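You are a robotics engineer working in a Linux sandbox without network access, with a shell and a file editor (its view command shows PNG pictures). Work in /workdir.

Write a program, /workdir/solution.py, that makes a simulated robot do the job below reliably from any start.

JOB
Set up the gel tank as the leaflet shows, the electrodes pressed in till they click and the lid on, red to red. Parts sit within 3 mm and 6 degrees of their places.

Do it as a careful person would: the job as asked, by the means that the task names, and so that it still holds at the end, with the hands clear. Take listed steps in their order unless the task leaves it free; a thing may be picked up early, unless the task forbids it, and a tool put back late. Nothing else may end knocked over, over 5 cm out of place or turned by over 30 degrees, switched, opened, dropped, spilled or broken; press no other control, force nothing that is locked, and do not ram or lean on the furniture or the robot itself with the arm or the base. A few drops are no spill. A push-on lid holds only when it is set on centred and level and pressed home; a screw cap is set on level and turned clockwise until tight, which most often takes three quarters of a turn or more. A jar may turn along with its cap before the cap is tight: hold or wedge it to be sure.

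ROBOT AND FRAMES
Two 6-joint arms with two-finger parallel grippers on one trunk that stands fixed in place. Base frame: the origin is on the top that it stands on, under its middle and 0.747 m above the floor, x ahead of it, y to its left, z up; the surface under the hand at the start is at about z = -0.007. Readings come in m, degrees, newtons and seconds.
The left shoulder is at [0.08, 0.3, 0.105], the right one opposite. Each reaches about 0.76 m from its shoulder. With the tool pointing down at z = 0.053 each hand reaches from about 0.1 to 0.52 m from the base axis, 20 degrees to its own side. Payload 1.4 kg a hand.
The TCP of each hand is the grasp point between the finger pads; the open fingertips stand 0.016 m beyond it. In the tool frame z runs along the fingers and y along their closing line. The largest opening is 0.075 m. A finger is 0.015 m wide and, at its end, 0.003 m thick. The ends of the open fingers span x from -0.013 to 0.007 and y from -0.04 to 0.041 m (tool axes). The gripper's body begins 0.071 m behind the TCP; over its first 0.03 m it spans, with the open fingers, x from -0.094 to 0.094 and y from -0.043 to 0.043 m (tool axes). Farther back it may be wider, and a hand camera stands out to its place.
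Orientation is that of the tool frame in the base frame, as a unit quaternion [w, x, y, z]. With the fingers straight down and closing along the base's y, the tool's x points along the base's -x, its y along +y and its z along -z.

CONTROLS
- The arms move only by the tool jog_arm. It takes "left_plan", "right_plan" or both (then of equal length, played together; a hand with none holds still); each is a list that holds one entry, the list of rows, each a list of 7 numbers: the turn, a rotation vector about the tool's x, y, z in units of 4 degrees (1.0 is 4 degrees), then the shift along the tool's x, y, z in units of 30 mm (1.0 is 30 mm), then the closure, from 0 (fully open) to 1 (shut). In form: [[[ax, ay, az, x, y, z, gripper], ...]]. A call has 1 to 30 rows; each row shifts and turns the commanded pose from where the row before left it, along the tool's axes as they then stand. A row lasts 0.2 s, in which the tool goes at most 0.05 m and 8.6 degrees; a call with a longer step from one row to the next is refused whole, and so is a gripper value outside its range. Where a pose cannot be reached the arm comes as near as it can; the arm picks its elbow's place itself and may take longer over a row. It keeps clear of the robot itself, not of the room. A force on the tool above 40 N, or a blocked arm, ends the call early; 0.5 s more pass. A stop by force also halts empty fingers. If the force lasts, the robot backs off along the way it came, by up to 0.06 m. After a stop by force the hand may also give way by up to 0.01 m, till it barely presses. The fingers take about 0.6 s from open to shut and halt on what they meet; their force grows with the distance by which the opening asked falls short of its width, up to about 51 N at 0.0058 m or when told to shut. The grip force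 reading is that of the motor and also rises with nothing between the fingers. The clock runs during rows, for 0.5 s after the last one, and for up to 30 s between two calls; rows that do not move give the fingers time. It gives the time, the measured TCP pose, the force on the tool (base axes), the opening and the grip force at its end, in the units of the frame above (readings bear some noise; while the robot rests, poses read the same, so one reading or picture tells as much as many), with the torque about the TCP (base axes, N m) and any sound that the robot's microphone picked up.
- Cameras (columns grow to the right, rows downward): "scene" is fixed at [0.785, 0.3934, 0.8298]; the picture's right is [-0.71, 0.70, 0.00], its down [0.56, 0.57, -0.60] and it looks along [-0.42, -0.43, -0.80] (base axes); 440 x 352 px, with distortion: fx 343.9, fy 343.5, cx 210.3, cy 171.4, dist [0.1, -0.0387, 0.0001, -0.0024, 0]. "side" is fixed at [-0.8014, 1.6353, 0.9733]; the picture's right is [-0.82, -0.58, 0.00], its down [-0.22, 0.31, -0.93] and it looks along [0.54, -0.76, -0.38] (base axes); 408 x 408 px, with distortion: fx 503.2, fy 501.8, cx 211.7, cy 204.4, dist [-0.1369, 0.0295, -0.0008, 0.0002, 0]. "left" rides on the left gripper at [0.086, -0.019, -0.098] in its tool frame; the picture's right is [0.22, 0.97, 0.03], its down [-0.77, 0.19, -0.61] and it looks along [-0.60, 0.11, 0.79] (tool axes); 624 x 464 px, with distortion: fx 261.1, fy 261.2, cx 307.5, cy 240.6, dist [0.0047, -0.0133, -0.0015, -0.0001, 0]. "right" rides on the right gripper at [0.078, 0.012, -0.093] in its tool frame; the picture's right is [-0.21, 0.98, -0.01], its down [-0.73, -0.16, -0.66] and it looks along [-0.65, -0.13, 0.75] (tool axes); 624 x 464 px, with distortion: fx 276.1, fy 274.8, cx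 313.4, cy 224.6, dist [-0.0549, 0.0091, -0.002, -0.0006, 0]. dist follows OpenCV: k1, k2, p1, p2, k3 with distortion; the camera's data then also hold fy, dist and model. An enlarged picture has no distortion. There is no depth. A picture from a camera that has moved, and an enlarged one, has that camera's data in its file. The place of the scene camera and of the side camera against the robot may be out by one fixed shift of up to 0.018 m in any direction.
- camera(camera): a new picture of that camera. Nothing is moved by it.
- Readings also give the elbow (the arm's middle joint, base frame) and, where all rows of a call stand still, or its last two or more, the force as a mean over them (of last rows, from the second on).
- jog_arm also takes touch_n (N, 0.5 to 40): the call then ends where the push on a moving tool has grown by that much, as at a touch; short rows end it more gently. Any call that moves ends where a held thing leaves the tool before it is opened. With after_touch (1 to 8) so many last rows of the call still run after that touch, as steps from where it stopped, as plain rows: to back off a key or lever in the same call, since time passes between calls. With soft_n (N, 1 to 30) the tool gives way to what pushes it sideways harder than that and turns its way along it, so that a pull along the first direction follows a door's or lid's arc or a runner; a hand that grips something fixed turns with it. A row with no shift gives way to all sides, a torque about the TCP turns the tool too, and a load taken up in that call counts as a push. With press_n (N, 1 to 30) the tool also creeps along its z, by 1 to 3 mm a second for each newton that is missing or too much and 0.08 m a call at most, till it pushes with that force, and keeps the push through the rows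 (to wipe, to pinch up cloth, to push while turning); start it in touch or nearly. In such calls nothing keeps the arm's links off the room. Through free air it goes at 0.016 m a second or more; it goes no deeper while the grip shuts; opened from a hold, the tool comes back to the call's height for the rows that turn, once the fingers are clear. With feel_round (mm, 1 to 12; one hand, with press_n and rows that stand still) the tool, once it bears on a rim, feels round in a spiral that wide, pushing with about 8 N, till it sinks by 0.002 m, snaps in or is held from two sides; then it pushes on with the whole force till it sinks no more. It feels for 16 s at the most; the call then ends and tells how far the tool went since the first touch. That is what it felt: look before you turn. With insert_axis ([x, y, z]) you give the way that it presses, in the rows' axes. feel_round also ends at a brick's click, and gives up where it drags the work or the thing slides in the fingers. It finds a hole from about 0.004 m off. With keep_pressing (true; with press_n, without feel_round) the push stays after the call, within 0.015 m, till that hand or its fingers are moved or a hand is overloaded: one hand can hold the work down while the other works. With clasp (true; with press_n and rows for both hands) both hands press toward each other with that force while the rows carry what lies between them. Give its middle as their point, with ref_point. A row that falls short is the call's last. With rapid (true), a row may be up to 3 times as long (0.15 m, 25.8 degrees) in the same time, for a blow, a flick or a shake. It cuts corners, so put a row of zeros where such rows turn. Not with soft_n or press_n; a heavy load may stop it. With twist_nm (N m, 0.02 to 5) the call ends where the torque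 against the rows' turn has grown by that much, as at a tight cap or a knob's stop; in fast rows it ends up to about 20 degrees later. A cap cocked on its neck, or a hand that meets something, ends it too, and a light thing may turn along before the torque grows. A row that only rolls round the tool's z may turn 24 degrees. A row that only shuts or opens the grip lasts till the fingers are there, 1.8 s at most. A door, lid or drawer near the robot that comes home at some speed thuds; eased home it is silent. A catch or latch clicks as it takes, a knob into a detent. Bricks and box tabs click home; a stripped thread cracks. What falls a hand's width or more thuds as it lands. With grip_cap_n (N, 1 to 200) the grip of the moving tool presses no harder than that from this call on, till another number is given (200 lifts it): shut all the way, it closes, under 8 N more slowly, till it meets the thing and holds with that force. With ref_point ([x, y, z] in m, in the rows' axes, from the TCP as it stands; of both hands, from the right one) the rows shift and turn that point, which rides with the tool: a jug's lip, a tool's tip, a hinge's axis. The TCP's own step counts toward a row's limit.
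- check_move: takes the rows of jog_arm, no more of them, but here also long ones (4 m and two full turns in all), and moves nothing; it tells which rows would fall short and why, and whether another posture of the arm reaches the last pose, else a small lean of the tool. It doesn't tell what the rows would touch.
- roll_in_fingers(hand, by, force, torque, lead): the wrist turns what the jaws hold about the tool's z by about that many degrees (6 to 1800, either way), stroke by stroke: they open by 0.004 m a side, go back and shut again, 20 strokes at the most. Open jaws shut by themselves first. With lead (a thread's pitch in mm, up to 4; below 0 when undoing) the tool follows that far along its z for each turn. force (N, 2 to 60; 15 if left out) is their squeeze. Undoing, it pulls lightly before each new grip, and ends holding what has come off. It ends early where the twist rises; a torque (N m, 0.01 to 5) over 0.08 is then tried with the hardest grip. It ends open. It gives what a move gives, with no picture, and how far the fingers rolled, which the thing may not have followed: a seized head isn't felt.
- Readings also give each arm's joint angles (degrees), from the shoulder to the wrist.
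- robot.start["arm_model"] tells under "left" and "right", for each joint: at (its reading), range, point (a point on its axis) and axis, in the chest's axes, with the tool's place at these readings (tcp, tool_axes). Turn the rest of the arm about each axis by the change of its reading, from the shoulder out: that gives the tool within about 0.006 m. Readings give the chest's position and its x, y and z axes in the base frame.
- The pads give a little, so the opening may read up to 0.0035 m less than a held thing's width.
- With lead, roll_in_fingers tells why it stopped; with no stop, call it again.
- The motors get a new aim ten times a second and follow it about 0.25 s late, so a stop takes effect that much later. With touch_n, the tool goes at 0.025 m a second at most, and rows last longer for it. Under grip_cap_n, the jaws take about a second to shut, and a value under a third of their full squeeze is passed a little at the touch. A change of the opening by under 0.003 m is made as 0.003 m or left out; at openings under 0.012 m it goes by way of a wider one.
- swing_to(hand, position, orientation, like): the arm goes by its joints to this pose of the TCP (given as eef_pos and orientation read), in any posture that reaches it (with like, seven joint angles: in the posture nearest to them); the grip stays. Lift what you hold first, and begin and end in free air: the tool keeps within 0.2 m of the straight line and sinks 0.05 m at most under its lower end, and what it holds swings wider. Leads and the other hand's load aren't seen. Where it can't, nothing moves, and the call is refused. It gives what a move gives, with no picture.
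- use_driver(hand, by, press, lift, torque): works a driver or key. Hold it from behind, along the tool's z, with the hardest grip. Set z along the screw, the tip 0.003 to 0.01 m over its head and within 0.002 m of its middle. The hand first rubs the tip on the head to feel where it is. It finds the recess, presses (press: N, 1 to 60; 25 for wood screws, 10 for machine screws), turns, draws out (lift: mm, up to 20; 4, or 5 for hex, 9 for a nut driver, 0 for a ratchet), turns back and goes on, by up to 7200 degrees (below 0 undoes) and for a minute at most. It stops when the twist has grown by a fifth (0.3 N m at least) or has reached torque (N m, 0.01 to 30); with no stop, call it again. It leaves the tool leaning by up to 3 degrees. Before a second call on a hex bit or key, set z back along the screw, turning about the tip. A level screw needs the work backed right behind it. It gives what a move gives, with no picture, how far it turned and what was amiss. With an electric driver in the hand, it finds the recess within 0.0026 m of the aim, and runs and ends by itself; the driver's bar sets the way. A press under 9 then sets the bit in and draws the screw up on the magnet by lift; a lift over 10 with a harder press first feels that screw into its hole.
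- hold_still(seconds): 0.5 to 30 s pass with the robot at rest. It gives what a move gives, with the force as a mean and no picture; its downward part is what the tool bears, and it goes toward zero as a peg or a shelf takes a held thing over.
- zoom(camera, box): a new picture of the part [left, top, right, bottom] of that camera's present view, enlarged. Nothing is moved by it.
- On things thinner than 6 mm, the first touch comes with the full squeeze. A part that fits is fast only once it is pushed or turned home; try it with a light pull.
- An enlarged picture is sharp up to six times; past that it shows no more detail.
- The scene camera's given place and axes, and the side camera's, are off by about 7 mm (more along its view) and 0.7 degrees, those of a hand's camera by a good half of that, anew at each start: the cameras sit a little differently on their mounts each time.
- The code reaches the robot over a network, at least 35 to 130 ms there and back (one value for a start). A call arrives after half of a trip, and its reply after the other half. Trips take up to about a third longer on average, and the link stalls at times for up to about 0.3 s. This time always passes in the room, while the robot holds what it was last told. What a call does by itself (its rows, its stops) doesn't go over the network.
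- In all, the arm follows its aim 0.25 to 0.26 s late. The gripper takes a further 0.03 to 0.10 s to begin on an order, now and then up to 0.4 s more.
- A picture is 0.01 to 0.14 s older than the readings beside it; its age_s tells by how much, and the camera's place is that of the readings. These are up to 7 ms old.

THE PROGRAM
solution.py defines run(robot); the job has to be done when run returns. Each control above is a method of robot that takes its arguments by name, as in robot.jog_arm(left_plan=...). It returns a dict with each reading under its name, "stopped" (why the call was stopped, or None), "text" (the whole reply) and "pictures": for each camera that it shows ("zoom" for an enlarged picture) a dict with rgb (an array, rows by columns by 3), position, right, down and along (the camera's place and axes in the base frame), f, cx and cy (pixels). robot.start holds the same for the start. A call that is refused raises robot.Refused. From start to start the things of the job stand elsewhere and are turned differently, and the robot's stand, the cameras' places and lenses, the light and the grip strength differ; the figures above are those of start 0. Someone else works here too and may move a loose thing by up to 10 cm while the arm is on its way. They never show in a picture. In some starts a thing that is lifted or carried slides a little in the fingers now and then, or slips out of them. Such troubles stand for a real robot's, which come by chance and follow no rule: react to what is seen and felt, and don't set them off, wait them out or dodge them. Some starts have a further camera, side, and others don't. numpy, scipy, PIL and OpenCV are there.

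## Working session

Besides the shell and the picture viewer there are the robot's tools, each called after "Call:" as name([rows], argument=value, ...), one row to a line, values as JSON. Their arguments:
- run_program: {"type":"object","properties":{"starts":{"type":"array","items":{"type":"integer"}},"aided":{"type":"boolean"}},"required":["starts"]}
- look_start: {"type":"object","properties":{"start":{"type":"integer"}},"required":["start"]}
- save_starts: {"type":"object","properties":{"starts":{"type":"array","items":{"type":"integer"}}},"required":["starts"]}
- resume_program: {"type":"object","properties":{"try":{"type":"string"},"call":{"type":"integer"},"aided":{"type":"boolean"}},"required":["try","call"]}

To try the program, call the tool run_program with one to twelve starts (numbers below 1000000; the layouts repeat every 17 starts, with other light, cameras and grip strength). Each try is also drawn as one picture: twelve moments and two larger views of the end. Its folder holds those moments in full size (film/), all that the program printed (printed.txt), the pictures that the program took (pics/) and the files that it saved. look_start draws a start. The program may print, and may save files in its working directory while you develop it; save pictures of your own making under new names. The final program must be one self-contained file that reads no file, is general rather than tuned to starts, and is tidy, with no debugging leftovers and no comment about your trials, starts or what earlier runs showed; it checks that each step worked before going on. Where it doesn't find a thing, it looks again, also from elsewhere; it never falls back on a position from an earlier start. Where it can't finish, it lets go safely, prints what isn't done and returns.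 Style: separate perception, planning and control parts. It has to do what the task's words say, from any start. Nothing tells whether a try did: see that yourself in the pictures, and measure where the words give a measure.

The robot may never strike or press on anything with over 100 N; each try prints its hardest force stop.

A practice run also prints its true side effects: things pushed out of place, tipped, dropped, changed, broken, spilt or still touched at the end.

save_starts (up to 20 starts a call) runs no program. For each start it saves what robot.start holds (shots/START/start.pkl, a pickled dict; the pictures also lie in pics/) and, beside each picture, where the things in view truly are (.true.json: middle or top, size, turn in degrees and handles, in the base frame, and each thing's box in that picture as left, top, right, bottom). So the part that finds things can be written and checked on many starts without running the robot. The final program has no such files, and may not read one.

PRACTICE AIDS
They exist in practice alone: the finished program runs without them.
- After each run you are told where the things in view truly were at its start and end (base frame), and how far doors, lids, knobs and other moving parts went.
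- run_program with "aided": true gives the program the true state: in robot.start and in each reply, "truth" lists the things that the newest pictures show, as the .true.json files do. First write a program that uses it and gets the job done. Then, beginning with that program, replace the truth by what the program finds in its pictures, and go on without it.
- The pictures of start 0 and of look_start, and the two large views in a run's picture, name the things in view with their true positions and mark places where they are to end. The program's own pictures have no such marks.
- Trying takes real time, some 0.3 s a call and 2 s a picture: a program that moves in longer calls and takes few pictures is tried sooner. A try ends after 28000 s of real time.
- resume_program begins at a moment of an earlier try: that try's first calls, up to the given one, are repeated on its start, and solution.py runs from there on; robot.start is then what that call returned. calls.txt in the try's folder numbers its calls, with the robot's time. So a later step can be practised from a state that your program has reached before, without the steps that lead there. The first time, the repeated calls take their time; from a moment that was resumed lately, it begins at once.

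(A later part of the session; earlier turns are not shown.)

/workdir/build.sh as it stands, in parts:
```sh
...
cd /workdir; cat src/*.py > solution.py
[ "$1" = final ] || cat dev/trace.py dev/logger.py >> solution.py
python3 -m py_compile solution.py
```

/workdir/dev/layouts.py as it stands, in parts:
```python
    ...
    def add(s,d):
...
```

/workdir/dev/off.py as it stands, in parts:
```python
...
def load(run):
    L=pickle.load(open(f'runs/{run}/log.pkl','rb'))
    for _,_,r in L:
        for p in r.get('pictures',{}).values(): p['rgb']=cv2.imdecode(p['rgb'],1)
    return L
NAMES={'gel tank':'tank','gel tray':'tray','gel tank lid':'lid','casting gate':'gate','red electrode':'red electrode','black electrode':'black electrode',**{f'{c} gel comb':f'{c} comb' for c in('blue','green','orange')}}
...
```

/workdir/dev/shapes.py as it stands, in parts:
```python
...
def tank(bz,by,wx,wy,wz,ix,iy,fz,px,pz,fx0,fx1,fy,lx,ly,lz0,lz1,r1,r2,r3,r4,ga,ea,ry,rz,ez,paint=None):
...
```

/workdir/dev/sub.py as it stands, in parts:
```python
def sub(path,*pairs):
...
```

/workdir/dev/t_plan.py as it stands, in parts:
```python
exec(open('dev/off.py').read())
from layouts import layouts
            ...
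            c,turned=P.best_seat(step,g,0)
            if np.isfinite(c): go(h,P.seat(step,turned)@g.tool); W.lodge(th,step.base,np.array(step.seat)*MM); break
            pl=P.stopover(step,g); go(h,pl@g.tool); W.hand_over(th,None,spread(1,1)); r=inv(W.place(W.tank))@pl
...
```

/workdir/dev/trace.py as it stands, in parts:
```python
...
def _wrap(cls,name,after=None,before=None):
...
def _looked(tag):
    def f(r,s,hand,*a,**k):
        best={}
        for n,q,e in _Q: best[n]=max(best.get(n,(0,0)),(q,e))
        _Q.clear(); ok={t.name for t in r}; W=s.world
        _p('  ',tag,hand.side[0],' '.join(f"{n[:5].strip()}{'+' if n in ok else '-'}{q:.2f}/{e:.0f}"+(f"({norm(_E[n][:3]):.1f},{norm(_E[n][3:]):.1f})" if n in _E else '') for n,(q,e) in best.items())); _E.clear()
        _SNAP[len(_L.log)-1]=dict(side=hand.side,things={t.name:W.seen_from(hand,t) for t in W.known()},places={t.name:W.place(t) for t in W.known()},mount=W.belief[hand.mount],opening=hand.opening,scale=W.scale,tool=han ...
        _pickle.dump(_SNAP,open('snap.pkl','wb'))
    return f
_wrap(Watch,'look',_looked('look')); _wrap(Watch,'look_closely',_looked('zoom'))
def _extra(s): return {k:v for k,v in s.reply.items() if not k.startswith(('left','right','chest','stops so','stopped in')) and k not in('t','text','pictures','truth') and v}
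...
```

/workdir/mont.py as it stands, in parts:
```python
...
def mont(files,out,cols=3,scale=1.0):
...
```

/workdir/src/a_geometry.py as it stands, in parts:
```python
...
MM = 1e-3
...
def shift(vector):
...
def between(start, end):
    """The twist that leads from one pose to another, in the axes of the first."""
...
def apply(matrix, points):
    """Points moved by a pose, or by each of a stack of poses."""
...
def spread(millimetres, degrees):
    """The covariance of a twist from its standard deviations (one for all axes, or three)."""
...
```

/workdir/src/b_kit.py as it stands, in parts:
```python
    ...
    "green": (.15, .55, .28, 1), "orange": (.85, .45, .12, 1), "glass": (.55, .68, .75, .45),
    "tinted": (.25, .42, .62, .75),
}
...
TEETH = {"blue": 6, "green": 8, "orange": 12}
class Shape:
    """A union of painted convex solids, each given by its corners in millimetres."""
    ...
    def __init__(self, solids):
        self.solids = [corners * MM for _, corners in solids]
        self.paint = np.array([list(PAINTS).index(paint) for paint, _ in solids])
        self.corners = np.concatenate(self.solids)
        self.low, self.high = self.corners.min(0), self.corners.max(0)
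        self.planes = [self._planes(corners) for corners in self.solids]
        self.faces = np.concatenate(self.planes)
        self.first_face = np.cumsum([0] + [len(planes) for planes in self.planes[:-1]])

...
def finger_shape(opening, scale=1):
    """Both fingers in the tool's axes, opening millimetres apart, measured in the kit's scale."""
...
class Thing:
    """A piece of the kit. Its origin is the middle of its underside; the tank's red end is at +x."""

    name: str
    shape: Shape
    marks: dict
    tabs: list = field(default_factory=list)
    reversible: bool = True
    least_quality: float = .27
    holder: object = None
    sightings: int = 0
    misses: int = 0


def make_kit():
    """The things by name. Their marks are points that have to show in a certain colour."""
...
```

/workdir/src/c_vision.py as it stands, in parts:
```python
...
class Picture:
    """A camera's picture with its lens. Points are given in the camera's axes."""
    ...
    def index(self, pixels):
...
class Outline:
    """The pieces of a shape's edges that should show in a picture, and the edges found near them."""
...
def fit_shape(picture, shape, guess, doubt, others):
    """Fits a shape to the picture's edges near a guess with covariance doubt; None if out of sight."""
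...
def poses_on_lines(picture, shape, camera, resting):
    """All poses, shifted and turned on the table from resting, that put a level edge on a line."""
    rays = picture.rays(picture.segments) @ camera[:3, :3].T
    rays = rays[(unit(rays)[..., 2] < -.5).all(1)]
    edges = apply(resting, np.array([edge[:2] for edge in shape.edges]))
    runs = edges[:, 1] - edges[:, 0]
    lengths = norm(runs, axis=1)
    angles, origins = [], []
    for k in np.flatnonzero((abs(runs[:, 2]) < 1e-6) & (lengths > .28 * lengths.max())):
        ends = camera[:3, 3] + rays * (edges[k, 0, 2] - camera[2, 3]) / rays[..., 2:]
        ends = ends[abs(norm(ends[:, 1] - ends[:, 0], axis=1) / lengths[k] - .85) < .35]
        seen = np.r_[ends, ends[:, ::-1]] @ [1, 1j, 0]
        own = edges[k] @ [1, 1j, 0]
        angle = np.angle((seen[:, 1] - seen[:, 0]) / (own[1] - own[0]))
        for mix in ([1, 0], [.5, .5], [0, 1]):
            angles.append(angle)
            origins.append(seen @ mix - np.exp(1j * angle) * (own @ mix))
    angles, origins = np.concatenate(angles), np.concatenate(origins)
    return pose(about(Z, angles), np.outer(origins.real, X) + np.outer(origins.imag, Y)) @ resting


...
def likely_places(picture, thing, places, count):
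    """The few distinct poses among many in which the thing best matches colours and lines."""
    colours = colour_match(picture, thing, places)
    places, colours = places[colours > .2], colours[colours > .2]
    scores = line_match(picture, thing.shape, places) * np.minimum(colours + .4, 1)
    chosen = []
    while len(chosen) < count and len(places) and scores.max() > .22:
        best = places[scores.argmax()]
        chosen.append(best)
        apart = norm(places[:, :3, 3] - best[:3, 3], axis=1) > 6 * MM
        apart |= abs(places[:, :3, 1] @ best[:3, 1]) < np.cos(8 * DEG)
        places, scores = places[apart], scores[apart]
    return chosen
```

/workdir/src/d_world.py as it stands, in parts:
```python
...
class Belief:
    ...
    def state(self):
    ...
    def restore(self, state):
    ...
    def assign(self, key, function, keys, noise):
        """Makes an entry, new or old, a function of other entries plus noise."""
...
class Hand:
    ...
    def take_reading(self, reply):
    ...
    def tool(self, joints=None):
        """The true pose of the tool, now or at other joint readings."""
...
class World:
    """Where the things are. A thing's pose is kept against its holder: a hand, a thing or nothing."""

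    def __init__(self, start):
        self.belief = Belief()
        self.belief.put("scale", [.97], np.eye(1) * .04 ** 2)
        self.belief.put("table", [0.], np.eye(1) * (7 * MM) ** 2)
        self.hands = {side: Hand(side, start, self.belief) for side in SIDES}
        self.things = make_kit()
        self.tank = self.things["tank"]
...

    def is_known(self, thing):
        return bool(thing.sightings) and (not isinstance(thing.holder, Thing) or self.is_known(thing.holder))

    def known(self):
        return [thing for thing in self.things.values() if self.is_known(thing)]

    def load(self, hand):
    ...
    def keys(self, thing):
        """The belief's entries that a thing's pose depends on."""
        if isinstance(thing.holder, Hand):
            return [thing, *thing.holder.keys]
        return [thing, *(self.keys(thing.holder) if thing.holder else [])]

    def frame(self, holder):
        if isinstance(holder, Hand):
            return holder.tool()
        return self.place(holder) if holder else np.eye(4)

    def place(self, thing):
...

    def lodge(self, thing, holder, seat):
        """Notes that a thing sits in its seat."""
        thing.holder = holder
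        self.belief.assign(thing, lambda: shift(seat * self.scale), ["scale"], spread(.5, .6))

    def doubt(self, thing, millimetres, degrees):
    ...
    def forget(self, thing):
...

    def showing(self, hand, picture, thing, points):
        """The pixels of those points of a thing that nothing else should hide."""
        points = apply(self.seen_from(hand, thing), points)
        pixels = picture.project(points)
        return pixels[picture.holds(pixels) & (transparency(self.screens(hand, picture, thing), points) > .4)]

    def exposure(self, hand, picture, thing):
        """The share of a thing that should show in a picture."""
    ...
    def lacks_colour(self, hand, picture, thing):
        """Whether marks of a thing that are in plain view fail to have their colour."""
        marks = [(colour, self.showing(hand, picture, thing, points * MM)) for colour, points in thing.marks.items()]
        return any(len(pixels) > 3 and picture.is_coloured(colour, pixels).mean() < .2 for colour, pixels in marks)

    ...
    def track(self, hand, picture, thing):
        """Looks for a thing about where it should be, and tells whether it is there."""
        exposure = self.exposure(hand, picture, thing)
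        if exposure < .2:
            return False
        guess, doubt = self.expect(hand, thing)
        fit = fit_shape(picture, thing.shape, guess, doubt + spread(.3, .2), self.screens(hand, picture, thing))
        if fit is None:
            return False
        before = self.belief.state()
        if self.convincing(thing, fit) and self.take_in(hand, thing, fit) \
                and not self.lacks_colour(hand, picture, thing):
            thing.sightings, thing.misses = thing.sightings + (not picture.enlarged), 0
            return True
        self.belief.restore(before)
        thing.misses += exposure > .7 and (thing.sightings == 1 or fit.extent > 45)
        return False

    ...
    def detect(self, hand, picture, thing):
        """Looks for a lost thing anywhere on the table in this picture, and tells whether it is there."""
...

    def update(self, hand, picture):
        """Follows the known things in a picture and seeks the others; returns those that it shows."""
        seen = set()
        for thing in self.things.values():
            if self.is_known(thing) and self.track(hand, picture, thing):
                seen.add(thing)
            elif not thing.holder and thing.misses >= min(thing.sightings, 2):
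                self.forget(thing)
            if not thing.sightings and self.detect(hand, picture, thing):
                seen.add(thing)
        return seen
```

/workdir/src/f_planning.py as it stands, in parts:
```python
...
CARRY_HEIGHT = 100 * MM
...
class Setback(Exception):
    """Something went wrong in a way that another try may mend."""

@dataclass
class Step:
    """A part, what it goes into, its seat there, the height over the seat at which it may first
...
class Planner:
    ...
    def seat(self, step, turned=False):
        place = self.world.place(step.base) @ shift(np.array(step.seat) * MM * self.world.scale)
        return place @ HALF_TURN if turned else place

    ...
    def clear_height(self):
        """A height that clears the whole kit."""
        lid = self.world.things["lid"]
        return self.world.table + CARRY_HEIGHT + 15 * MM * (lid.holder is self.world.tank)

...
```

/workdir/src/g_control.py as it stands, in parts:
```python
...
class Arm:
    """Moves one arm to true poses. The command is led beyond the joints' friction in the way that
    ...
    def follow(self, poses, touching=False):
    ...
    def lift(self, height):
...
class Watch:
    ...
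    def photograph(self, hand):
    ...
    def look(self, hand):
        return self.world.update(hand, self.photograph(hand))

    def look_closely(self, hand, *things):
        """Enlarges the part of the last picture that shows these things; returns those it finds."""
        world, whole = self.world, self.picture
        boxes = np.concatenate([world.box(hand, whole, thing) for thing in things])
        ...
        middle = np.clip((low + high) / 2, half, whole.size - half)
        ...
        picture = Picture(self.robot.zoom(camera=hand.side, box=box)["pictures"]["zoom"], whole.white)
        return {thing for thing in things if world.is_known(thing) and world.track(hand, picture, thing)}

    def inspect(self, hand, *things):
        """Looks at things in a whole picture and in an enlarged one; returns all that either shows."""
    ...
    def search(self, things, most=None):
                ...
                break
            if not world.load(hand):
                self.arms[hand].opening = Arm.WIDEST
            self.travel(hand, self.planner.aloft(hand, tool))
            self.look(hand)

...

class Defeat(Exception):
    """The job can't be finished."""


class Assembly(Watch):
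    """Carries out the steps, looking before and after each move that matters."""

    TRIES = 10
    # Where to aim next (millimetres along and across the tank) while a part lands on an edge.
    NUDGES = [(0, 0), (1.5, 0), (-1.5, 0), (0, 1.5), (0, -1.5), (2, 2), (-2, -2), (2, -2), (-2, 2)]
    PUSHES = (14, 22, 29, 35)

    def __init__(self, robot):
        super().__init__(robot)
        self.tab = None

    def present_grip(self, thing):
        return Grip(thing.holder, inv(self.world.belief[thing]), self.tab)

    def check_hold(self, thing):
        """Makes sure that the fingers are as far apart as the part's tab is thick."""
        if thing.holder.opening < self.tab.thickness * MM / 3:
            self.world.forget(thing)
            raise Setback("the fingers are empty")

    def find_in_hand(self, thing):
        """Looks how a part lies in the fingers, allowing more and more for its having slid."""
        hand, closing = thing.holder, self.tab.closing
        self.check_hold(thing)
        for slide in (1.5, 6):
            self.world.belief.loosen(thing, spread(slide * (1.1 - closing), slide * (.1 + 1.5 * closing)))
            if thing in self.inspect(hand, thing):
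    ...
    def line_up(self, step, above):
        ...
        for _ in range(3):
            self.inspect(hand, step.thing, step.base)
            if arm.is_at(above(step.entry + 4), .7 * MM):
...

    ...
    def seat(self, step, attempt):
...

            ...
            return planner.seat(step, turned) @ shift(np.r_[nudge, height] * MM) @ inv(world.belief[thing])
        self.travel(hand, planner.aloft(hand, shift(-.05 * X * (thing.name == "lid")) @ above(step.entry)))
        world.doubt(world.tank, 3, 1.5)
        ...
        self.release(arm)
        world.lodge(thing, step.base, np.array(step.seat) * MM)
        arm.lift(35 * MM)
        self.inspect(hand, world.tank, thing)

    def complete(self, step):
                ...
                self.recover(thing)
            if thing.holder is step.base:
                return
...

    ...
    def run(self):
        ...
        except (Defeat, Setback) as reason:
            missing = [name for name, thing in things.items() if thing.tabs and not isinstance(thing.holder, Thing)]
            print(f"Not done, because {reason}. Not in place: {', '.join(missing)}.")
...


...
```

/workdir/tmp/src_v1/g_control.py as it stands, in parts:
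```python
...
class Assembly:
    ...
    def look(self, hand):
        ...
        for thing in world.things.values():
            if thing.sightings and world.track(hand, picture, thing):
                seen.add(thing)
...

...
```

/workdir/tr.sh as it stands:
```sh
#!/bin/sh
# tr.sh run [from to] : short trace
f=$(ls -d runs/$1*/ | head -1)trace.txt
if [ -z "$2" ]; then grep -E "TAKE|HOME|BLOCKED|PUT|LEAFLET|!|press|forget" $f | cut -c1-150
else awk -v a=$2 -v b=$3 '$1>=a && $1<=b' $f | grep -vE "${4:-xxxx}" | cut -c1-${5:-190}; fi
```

```bash
cd /workdir && export OMP_NUM_THREADS=1 && ./tr.sh 011_start26 343 392 "xxx" 170; cat > dev/view.py <<'E'
# view.py run cols scale idx... (o suffix = overlay)
exec(open('dev/off.py').read())
run=glob.glob(f'runs/{sys.argv[1]}')[0][5:]; L=pickle.load(open(f'runs/{run}/log.pkl','rb')); S=pickle.load(open(f'runs/{run}/snap.pkl','rb')); K=make_kit(); ims=[]
for a in sys.argv[4:]:
    i=int(a.rstrip('o')); d=list(L[i][2]['pictures'].values())[0]; d=dict(d,rgb=cv2.imdecode(d['rgb'],1)); P=Picture(d); im=P.rgb[...,::-1].copy()
    if a.endswith('o') and i in S:
        s=S[i]; tool=inv(s['mount']); tool[:3,3]/=s['scale']
        for n,T in s['things'].items():
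            o=Outline(P,K[n].shape,T,[(finger_shape(round(s['opening']/MM),round(s['scale'],2)),tool)]+[(K[m].shape,U) for m,U in s['things'].items() if m!=n])
            for u,v in zip(o.pixels,o.along): cv2.line(im,tuple(((u-v)*16).astype(int)),tuple(((u+v)*16).astype(int)),(0,255,255) if n in s['ok'] else (255,0,255),1,cv2.LINE_AA,4)
    cv2.putText(im,a,(5,25),0,.8,(0,0,255),2); ims.append(im)
mont(ims,'tmp/m.png',int(sys.argv[2]),float(sys.argv[3]))
E
python3 dev/view.py 011_start26 3 1 343 346o 349o 351 352o 389
```

```text
343   grip 0.0128 54.9 [393.1  32.7  52.3] f [0.6, 0.2, 2.6] 
344   move r 4 [393.  33.  82.] err [-0.9 -1.7 -4.6 -0.8  0.1  0.1] f [-0.5, -1.3, -2.1]  
345    look r tank+0.50/90(0.6,0.7) lid+0.61/72(1.4,0.2) black-0.41/69 blue-0.29/20 first+0.50/48(3.4,1.0)
346    zoom r lid+0.57/77(0.1,0.1)
346   in hand [ 1.2  0.2  0.4  0.1 -0.1  0. ]
348   move r 34 [ 221. -154.  152.] err [ 1.5  1.1  0.7  0.2  0.3 -0.3] f [0.2, 0.2, -0.7]  
349    look r lid+0.60/72(0.3,0.3)
350    zoom r lid+0.59/77(0.1,0.1)
351    look r lid+0.61/73(0.2,0.2)
352    zoom r 
352   forget tank 67 [ 270. -155.    0.]
354   move r 13 [ 300. -140.  162.] err [ 1.7 -1.6 -2.  -0.3  0.1 -0.2] f [0.0, -0.8, -2.8]  
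355    look r lid-0.30/73
356   move r 11 [ 260. -300.  200.] err [-1.2  1.5 -1.7  0.1  0.8 -0.4] f [1.5, 0.7, -1.0]  
357   move l 20 [290. -90. 125.] err [-2.9  1.   1.  -0.3  0.2  0.2] f [0.1, 3.1, -0.2]  
358   found tank [ 275. -205.    0.] -85 up 1.00
358    look l tank+0.62/138(0.7,0.1) tray-0.12/110 red e-0.01/45 black-0.17/60 blue-0.02/51 green-0.18/52 orang-0.07/61 first-0.23/57 secon-0.03/36
359   move l 20 [260. 300. 200.] err [1.9 1.8 3.8 0.2 0.2 0.5] f [0.2, 0.2, 1.1]  
360   move r 13 [ 365. -100.  176.] err [-2.1 -2.2  1.1  0.1  0.2  0.3] f [-0.1, -0.6, -1.8]  
361    look r lid-0.29/73
362   move r 14 [ 250. -280.  162.] err [ 1.3 -1.7  0.3 -0.1  0.1  0.2] f [1.1, 0.5, -2.1]  
363    look r tank-0.27/47 tray-0.24/62 lid+0.32/73(0.9,1.1) black-0.14/78 blue-0.07/51 first-0.18/53
364   move r 16 [300.   0. 180.] err [-1.8 -3.5  0.7 -0.1  0.5 -0.1] f [-1.5, -1.4, -1.0]  
365    look r lid+0.32/73(1.5,0.7) black-0.19/47 blue-0.06/30 first-0.33/36
366   move r 16 [ 260. -300.  200.] err [-0.4 -1.2 -1.1 -0.2  0.2  0.2] f [1.3, 0.5, -0.2]  
367   move l 16 [290.  50. 125.] err [-2.1  0.1  0.2 -0.2  0.   0.3] f [-1.1, -0.1, -1.1]  
368    look l tank+0.33/130(2.1,0.3) tray-0.10/49 black-0.12/64 blue-0.06/37 first-0.15/63
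369   move l 16 [260. 300. 200.] err [ 2.1  0.3  1.6 -0.1  0.4  0.2] f [0.4, -0.7, 0.6]  
370   move r 15 [ 225. -205.  152.] err [-0.7  1.2 -0.6  0.7  0.1  0.2] f [-0.3, -0.3, -1.9]  
371    look r lid+0.56/79(6.1,0.6)
372    zoom r lid+0.54/84(0.4,0.5)
373    look r lid+0.56/78(0.3,0.3)
374    zoom r 
374   forget tank 2 [ 275. -205.    0.]
376   move r 14 [ 300. -140.  174.] err [ 1.8 -0.  -1.9  0.1 -0.1 -0.2] f [-2.8, -2.3, -3.0]  
377    look r lid-0.26/75
378   move r 10 [ 250. -280.  172.] err [ 1.1 -0.1  0.5  0.  -0.2  0.1] f [1.2, 0.6, -0.7]  
379    look r tank-0.23/102 lid-0.27/75
380   move r 4 [ 260. -300.  200.] err [-0.4 -1.6 -0.1 -0.3  0.5  0.1] f [-0.4, 0.6, -1.8]  
381   move l 20 [290. -90. 125.] err [-3.4 -0.8  3.  -0.5  0.1 -0.1] f [-1.0, 2.1, -0.9]  
382   found tank [ 275. -204.    0.] -85 up 1.00
382    look l tank+0.61/143(3.2,0.3) tray-0.17/109 red e-0.01/45 black-0.18/64 blue-0.02/51 green-0.19/51 orang-0.07/59 first-0.19/64 secon-0.03/35
383   move l 20 [260. 300. 200.] err [-0.5  1.2  1.6  0.1  0.5  0.2] f [0.7, -1.5, 0.5]  
384   move r 13 [ 365. -100.  184.] err [-3.2 -0.6  1.8  0.2  0.3  0.2] f [-1.8, -0.8, -3.0]  
385    look r lid-0.26/75
386   ! follow Setback('stopped in row 13 (right hand): the held thing left the tool; the commanded pose is now the measured one')
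387   forget lid 60 [ 379. -325.  127.]
388   move r 13 [ 300. -140.  125.] err [-0.8  1.7  2.7  0.6  0.  -0.2] f [-0.1, 0.2, -0.1]  
389    look r tank-0.18/138 tray-0.16/212 red e-0.03/111 black-0.31/71 blue-0.16/68 green-0.15/69 orang-0.08/79 first-0.44/102(4.5,1.7) secon-0.10/55
390   move r 10 [ 250. -280.  125.] err [-0.2  0.1  0.5  0.  -0.2  0.1] f [0.7, 1.2, 0.6]  
391   found lid [ 380. -298.    3.] -173 up 1.00
391    look r tank-0.21/114 tray-0.26/158 lid+0.62/86(10.7,4.3) red e-0.01/54 black-0.13/86 blue-0.05/55 green-0.14/56 orang-0.06/48 first-0.15/50 secon-0.24/51
392   move r 7 [ 260. -300.  200.] err [-0.6 -0.1  0.7 -0.2 -0.2 -0. ] f [-1.0, 1.0, -1.1]  Traceback (most recent call last):
  File "/workdir/dev/view.py", line 5, in <module>
    i=int(a.rstrip('o')); d=list(L[i][2]['pictures'].values())[0]; d=dict(d,rgb=cv2.imdecode(d['rgb'],1)); P=Picture(d); im=P.rgb[...,::-1].copy()
                            ~~~~~~~~~~~~~~~~~~~~~~~~~~~~~~~~~~^^^
IndexError: list index out of range
```

```bash
cd /workdir && export OMP_NUM_THREADS=1 && python3 dev/view.py 011_start26 3 1 345o 349o 355o 358o 385o 391o
```

```text
(no output)
```

View /workdir/tmp/m.png

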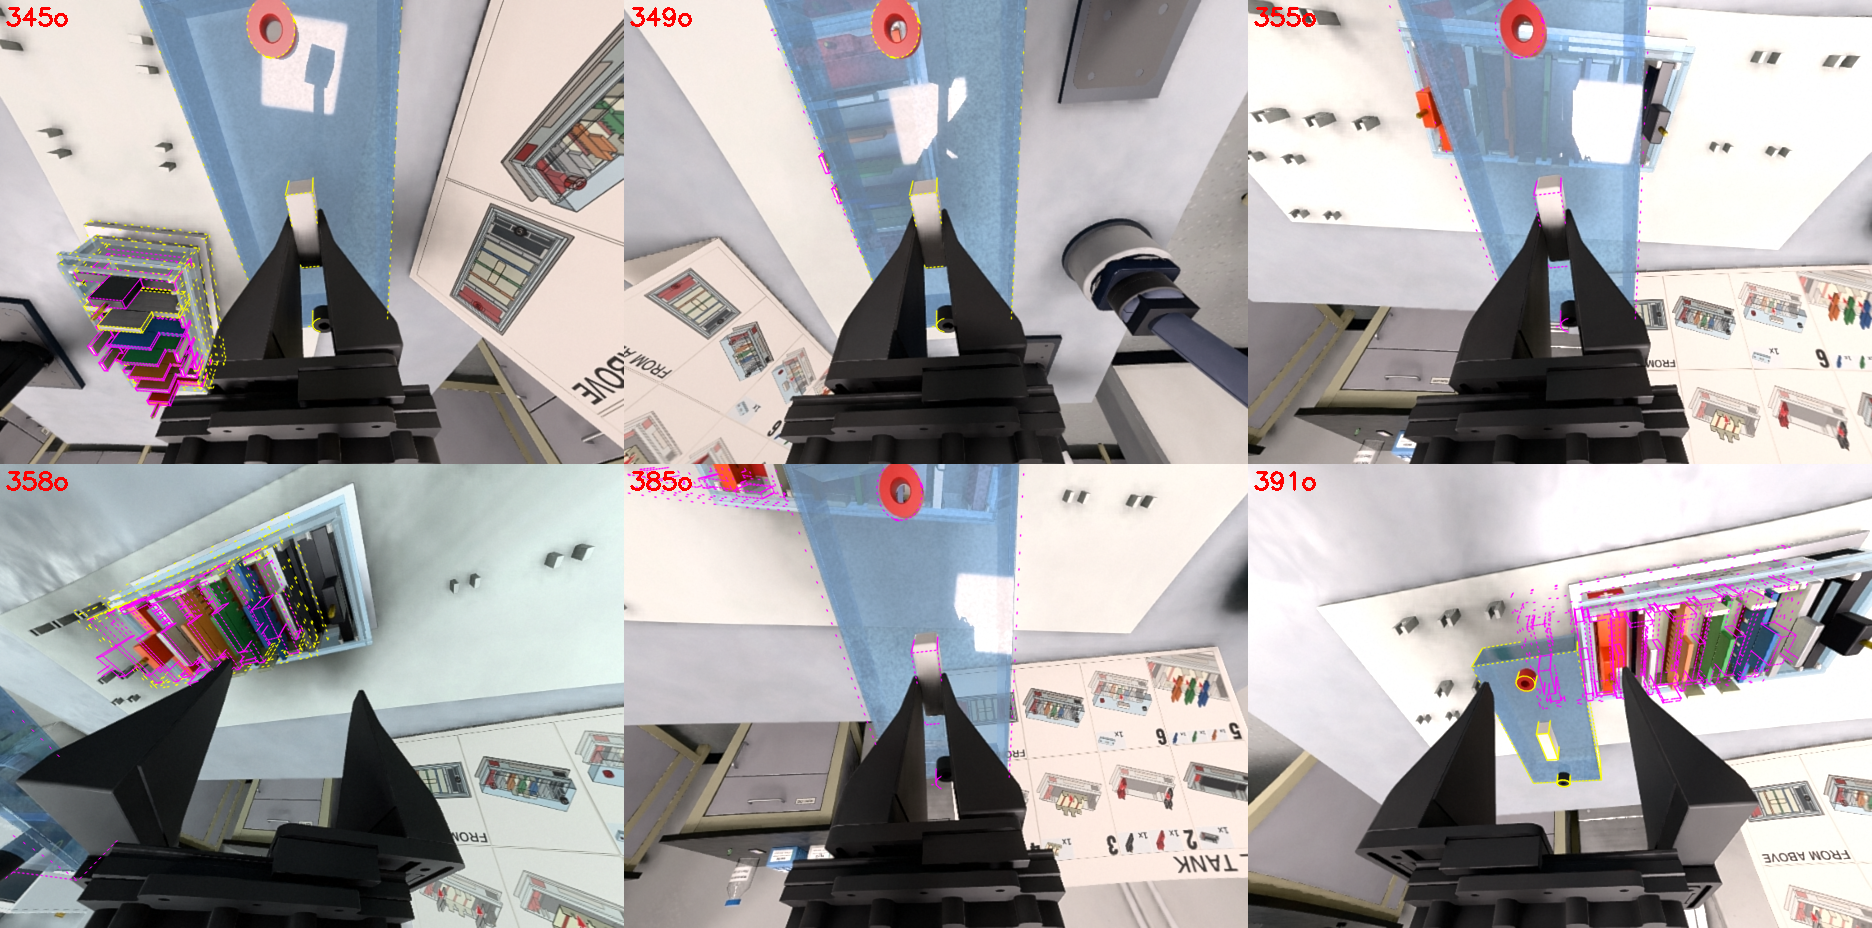

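```bash
cd /workdir && export OMP_NUM_THREADS=1 && cat > dev/slip.py <<'E'
# in-hand offset (truth vs read tool) per call while gripping
exec(open('dev/off.py').read())
for run in sum((sorted(glob.glob(f'runs/{a}')) for a in sys.argv[1:]),[]):
    L=pickle.load(open(f'{run}/log.pkl','rb')); S=pickle.load(open(f'{run}/snap.pkl','rb')); last=None; prev={}; out=[]
    for i,(n,k,r) in enumerate(L):
        if n=='jog_arm':
            last=r
            if r['stopped']: out.append(f"[{i} t{r['t']} STOP {r['stopped'][30:55]} {r.get('heard')}]")
        if i in S and n=='camera':
            s=S[i]; side=s['side']
            if last[side+'_grip_force']<20: prev.pop(side,None); continue
            ts=[t for t in r.get('truth') or [] if t['name'] in NAMES and t['name']!='gel tank']
            if not ts: continue
            t=min(ts,key=lambda t:norm(t['centre']-apply(s['tool'],.025*Z))) if side not in prev else min([t for t in ts if t['name']==prev[side][0]] or ts,key=lambda t:norm(t['centre']-s['tool'][:3,3]))
            c=apply(inv(s['tool']),t['centre'])*1e3
            if side in prev and norm(c-prev[side][1])>2.5: out.append(f"[{i} t{last['t']} {NAMES[t['name']]} slid {(c-prev[side][1]).round(0)} tilt {t.get('tilt')}]")
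            prev[side]=(t['name'],c)
    print(run,*out,sep='\n  ')
E
python3 dev/slip.py '011*' 010_start24
```

```text
runs/011_start26
  [117 t171.4 tray slid [2. 2. 2.] tilt 1]
  [193 t250.0 gate slid [ 0. -2.  2.] tilt 1]
  [349 t420.4 lid slid [-1.  3.  2.] tilt 1]
  [355 t425.4 lid slid [ 3. -1.  3.] tilt 7]
  [371 t466.8 lid slid [-2.  0.  2.] tilt 1]
  [377 t472.0 lid slid [4. 1. 5.] tilt 10]
  [386 t493.7 STOP : the held thing left the None]
  [417 t538.2 lid slid [-0. -0. 10.] tilt 3]
  [429 t566.1 lid slid [ 1. -0.  5.] tilt 9]
  [470 t643.8 STOP  the held thing left the  None]
runs/011_start28
  [134 t192.9 tray slid [4. 3. 3.] tilt 1]
runs/010_start24
  [49 t76.6 STOP : the force on the tool c None]
  [52 t80.3 STOP  the force on the tool pa None]
  [93 t121.2 STOP  the force on the tool ch None]
  [122 t156.3 tray slid [-1.  2.  2.] tilt 0]
```

```bash
cd /workdir && export OMP_NUM_THREADS=1 && cat > tmp/e.py <<'E'
exec(open('dev/sub.py').read())
sub('src/b_kit.py','"tinted": (.25, .42, .62, .75),','"tinted": (.17, .38, .62, .58),',
'''        self.solids = [corners * MM for _, corners in solids]
''','''        self.drawing = solids
        self.solids = [corners * MM for _, corners in solids]
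''','''    holder: object = None
''','''    holder: object = None
    seated: bool = False
''')
sub('src/c_vision.py','''        for mix in ([1, 0], [.5, .5], [0, 1]):''','''        for mix in np.linspace([1, 0], [0, 1], max(3, int(lengths[k] / .025))):''',
'''    places, colours = places[colours > .2], colours[colours > .2]
''','''    best = np.argsort(-colours, kind="stable")[:min(4000, (colours > .2).sum())]
    places, colours = places[best], colours[best]
''')
p='src/d_world.py'
sub(p,'''A thing's pose is kept against its holder: a hand, a thing or nothing.''','''The pose of a held thing is kept against the hand that holds it.''',
'''    def is_known(self, thing):
        return bool(thing.sightings) and (not isinstance(thing.holder, Thing) or self.is_known(thing.holder))

    def known(self):
        return [thing for thing in self.things.values() if self.is_known(thing)]
''','''    def loose(self):
        return [thing for thing in self.things.values() if not thing.seated]

    def known(self):
        return [thing for thing in self.loose() if thing.sightings]
''',
'''        if isinstance(thing.holder, Hand):
            return [thing, *thing.holder.keys]
        return [thing, *(self.keys(thing.holder) if thing.holder else [])]

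    def frame(self, holder):
        if isinstance(holder, Hand):
            return holder.tool()
        return self.place(holder) if holder else np.eye(4)
''','''        return [thing, *(thing.holder.keys if thing.holder else [])]

    @staticmethod
    def frame(holder):
        return holder.tool() if holder else np.eye(4)
''',
'''    def lodge(self, thing, holder, seat):
        """Notes that a thing sits in its seat."""
        thing.holder = holder
        self.belief.assign(thing, lambda: shift(seat * self.scale), ["scale"], spread(.5, .6))
''','''    def leave_in_tank(self, thing, seat):
        """Notes that a thing was let go in its seat (millimetres, in the tank's axes)."""
        thing.holder, thing.misses = None, 0
        self.belief.assign(thing, lambda: self.place(self.tank) @ shift(seat * MM * self.scale),
                           [self.tank, "scale"], spread(.5, .6))

    def join(self, thing, seat):
        """Makes a seated thing a part of the tank's model."""
        tank, thing.seated = self.tank, True
        tank.shape = Shape(tank.shape.drawing + [(paint, corners + seat) for paint, corners in thing.shape.drawing])
        if "electrode" in thing.name:
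            tank.marks.update({colour: points + seat for colour, points in thing.marks.items()})
''',
'''    def showing(self, hand, picture, thing, points):
        """The pixels of those points of a thing that nothing else should hide."""''','''    def showing(self, hand, picture, thing, points, light=.4):
        """The pixels of those points of a thing from which so much light should get past the rest."""''',
'points) > .4)]','points) > light)]',
'thing, points * MM)) for colour','thing, points * MM, .5)) for colour',
"thing.misses += exposure > .7 and (thing.sightings == 1 or fit.extent > 45)","thing.misses += exposure > .4 if thing.sightings == 1 else exposure > .7 and fit.extent > 45")
s=open(p).read(); s=s[:s.index('    def update(self')]+'''    def follow(self, hand, picture):
        """Follows the known things in a picture, forgets those that are gone, returns those it shows."""
        seen = set()
        for thing in self.known():
            if self.track(hand, picture, thing):
                seen.add(thing)
            elif not thing.holder and thing.misses >= min(thing.sightings, 3):
                self.forget(thing)
        return seen
'''
open(p,'w').write(s)
p='src/f_planning.py'
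s=open(p).read(); a=s.index('@dataclass\nclass Step'); b=s.index('@dataclass\nclass Grip')
s=s[:a]+'''class Defeat(Exception):
    """The job can't be finished."""


@dataclass
class Step:
    """A part, its seat in the tank, the height over the seat at which it may first touch, whether
    it has to be pressed till it clicks, and how far beyond the tank it has to be held so as not to
    hide it. Lengths are in millimetres."""

    thing: Thing
    seat: np.ndarray
    entry: float
    clicks: bool = False
    standoff: float = 0


def assembly_steps(things, combs):
    """The leaflet's steps, given the combs' colours from the black end to the red end."""
    return [
        Step(things["red electrode"], 91.8 * X + 13.5 * Z, 37, clicks=True),
        Step(things["black electrode"], -91.8 * X + 13.5 * Z, 37, clicks=True),
        Step(things["tray"], 25.6 * Z, 25),
        Step(things["first gate"], -57.6 * X + 25.6 * Z, 25),
        Step(things["second gate"], 57.6 * X + 25.6 * Z, 25),
        *[Step(things[f"{colour} comb"], x * X + 31 * Z, 11) for colour, x in zip(combs, (-30, 0, 30))],
        Step(things["lid"], 43.8 * Z, 11, clicks=True, standoff=110),
    ]


'''+s[b:]
open(p,'w').write(s)
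sub(p,"self.world.place(step.base) @ shift(np.array(step.seat) * MM * self.world.scale)","self.world.place(self.world.tank) @ shift(step.seat * MM * self.world.scale)",
'''        lid = self.world.things["lid"]
        return self.world.table + CARRY_HEIGHT + 15 * MM * (lid.holder is self.world.tank)''','''        return self.world.table + max(CARRY_HEIGHT, self.world.tank.shape.high[2] + 15 * MM)''')
p='src/g_control.py'
sub(p,'''class Defeat(Exception):
    """The job can't be finished."""


''','',
'''        return self.world.update(hand, self.photograph(hand))
''','''        """Takes a picture, follows the known things in it and seeks the lost ones."""
        world = self.world
        seen = world.follow(hand, self.photograph(hand))
        for thing in world.loose():
            if not thing.sightings and world.detect(hand, self.picture, thing):
                confirmed = self.look_closely(hand, thing)
                thing.sightings = len(confirmed)
                seen |= confirmed
        return seen
''',"if world.is_known(thing) and world.track","if thing.sightings and world.track",
"self.inspect(hand, step.thing, step.base)","self.inspect(hand, step.thing, self.world.tank)",
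'shift(-.05 * X * (thing.name == "lid"))','shift(step.standoff * MM * X)',
'''        world.lodge(thing, step.base, np.array(step.seat) * MM)
        arm.lift(35 * MM)
        self.inspect(hand, world.tank, thing)
''','''        world.leave_in_tank(thing, step.seat)
        arm.lift(35 * MM)
        if thing not in self.inspect(hand, thing) and world.lacks_colour(hand, self.picture, thing):
            world.forget(thing)
            raise Setback("it didn't stay in its seat")
        world.join(thing, step.seat)
''',"if thing.holder is step.base:","if thing.seated:","if isinstance(thing.holder, Hand):","if thing.holder:",
"[name for name, thing in things.items() if thing.tabs and not isinstance(thing.holder, Thing)]","[thing.name for thing in self.world.loose() if thing.tabs]",
'''            if not world.load(hand):
                self.arms[hand].opening = Arm.WIDEST
''','''            if world.load(hand) is world.things["lid"]:
                continue
            if not world.load(hand):
                self.arms[hand].opening = Arm.WIDEST
''')
sub('dev/t_plan.py','W.lodge(th,step.base,np.array(step.seat)*MM)','W.leave_in_tank(th,step.seat); W.join(th,step.seat)')
sub('dev/trace.py',"_wrap(Watch,'look',_looked('look'))","_wrap(World,'follow',_looked('look'))","W=s.world\n","W=getattr(s,'world',s)\n","joints=hand.joints,ok=ok)","joints=hand.joints,ok=ok,tank=W.tank.shape.drawing)")
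sub('dev/view.py',"s=S[i]; tool","s=S[i]; K['tank'].shape=Shape(s.get('tank',K['tank'].shape.drawing)); tool")
E
python3 tmp/e.py; ./build.sh; cat > tmp/a.py <<'E'
exec(open('dev/off.py').read())
L=load('011_start26'); S=pickle.load(open('runs/011_start26/snap.pkl','rb'))
W=World(L[0][2]); 
def step(i):
    n,k,r=L[i]
    if n=='jog_arm': W.hands['left' if 'left_plan' in k else 'right'].take_reading(r)
    if n=='camera': return W.hands[k['camera']],Picture(r['pictures'][k['camera']])
for i in range(1,27):
    a=step(i)
    if a:
        W.follow(*a)
        for th in W.loose():
            if not th.sightings: W.detect(*a,th)
T0=W.place(W.tank)
for s in assembly_steps(W.things,list(TEETH))[:-1]: W.join(s.thing,s.seat)
W.forget(W.things['lid']); t=time.process_time(); W.tank.shape.samples; print('samples',time.process_time()-t,len(W.tank.shape.samples))
for i in (349,351,371):
    s=S[i]; P=Picture(L[i][2]['pictures']['right']); tool=inv(s['mount']); tool[:3,3]/=s['scale']; G=inv(s['tool']@s['mount'])@S[345]['places']['tank']; G[:3,3]/=s['scale']
    for d in ((0,0,0),(2,-2,0),(-2,2,0)):
        t=time.process_time(); f=fit_shape(P,W.tank.shape,G@shift(np.array(d)*MM),spread(2,.7),[(W.things['lid'].shape,s['things']['lid']),(finger_shape(13,.94),tool)])
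        print(i,'%.2f %.0f'%(f.quality,f.extent),((between(G,f.place)+f.pull)*([1e3]*3+[57.3]*3)).round(1),'%.2fs'%(time.process_time()-t))
for i in range(27,520):
    a=step(i)
    if a and i>352 and a[0].opening>.02:
        st=W.belief.state(); W.forget(W.tank); t=time.process_time(); ok=W.detect(*a,W.tank)
        e=(between(T0,W.place(W.tank))*([1e3]*3+[57.3]*3)).round(1) if ok else ''; W.belief.restore(st); W.tank.sightings=3
        print(i,ok,e,'expo %.2f'%W.exposure(*a,W.tank),'%.1fs'%(time.process_time()-t))
E
python3 tmp/a.py
```

```text
samples 0.15514771900000035 6164
349 0.23 68 [ 1.3 -0.3 -0.7  0.1 -0.4 -0.2] 0.04s
349 0.22 70 [ 1.2 -1.  -0.4 -0.4 -0.4 -0.2] 0.03s
349 0.18 67 [ 1.2  0.2 -0.4 -0.8 -0.3 -0.3] 0.03s
351 0.19 68 [ 1.3 -0.4 -0.5  0.2 -0.3 -0.2] 0.03s
351 0.21 71 [ 1.1 -1.5 -0.2 -0.4 -0.2 -0.5] 0.03s
351 0.19 68 [ 1.2  1.1 -0.6  0.  -0.2 -0.2] 0.03s
371 0.20 52 [-0.1 -1.   0.1 -0.5 -0.   0.3] 0.02s
371 0.20 51 [-0.1 -1.   0.1 -0.3 -0.   0.3] 0.02s
371 0.19 57 [-0.2  2.9  0.3  0.8  0.1 -0.6] 0.02s
358 True [ 0.6  0.1  0.6  0.3 -0.   0. ] expo 0.98 0.4s
368 False  expo 0.82 0.3s
382 True [0.5 0.2 0.7 0.3 0.  0.1] expo 0.97 0.4s
389 True [-0.4  1.   0.2  0.3  0.   0. ] expo 1.00 0.5s
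391 True [ 0.2  1.4  0.2  0.2  0.  -0.2] expo 0.95 0.4s
394 True [0.5 0.1 0.7 0.3 0.  0.1] expo 0.98 0.4s
397 False  expo 0.28 0.4s
401 False  expo 0.27 0.4s
408 False  expo 0.27 0.4s
411 False  expo 0.98 0.1s
413 False  expo 0.98 0.1s
417 False  expo 1.00 0.3s
419 False  expo 0.99 0.1s
422 True [ 0.7 -0.1  0.7  0.3 -0.   0. ] expo 0.98 0.4s
425 False  expo 0.39 0.2s
427 False  expo 0.14 0.1s
429 False  expo 0.44 0.2s
431 False  expo 0.00 0.1s
433 False  expo 0.15 0.1s
436 False  expo 0.83 0.4s
438 False  expo 0.27 0.2s
441 False  expo 0.00 0.1s
443 False  expo 0.00 0.1s
446 False  expo 0.71 0.1s
449 False  expo 0.98 0.1s
451 False  expo 0.98 0.1s
453 False  expo 0.98 0.1s
457 False  expo 1.00 0.4s
459 False  expo 1.00 0.1s
462 True [ 0.8 -0.   0.8  0.3 -0.   0.1] expo 0.98 0.5s
465 False  expo 0.35 0.2s
467 False  expo 0.11 0.1s
469 False  expo 0.42 0.2s
473 True [ 0.5  2.   0.2  0.3  0.  -0.1] expo 1.00 0.5s
475 True [ 0.5  1.5  0.2  0.3  0.  -0.3] expo 0.96 0.4s
478 True [1.  0.1 0.4 0.3 0.  0. ] expo 0.97 0.5s
481 False  expo 0.44 0.1s
484 True [ 1.  -0.1  0.7  0.3  0.  -0. ] expo 1.00 0.5s
487 False  expo 0.54 0.1s
490 False  expo 0.33 0.3s
493 True [-0.5  1.   0.2  0.3  0.  -0.1] expo 1.00 0.5s
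496 False  expo 0.84 0.4s
498 False  expo 0.07 0.1s
500 False  expo 0.71 0.1s
503 True [-0.1  1.4  0.1  0.3 -0.  -0.1] expo 0.96 0.4s
505 False  expo 0.00 0.1s
507 False  expo 0.14 0.1s
509 False  expo 0.11 0.1s
511 False  expo 0.00 0.1s
513 False  expo 0.00 0.1s
515 False  expo 0.00 0.1s
517 False  expo 0.45 0.1s
```

```bash
cd /workdir && export OMP_NUM_THREADS=1 && cat > tmp/e.py <<'E'
exec(open('dev/sub.py').read())
sub('src/b_kit.py','"tinted": (.17, .38, .62, .58),','"tinted": (.25, .42, .62, .75),')
sub('src/d_world.py','''    def showing(self, hand, picture, thing, points, light=.4):
        """The pixels of those points of a thing from which so much light should get past the rest."""''','''    def showing(self, hand, picture, thing, points):
        """The pixels of those points of a thing that nothing else should hide."""''','points) > light)]','points) > .4)]','points * MM, .5))','points * MM))')
E
python3 tmp/e.py; ./build.sh
```

```text
(no output)
```

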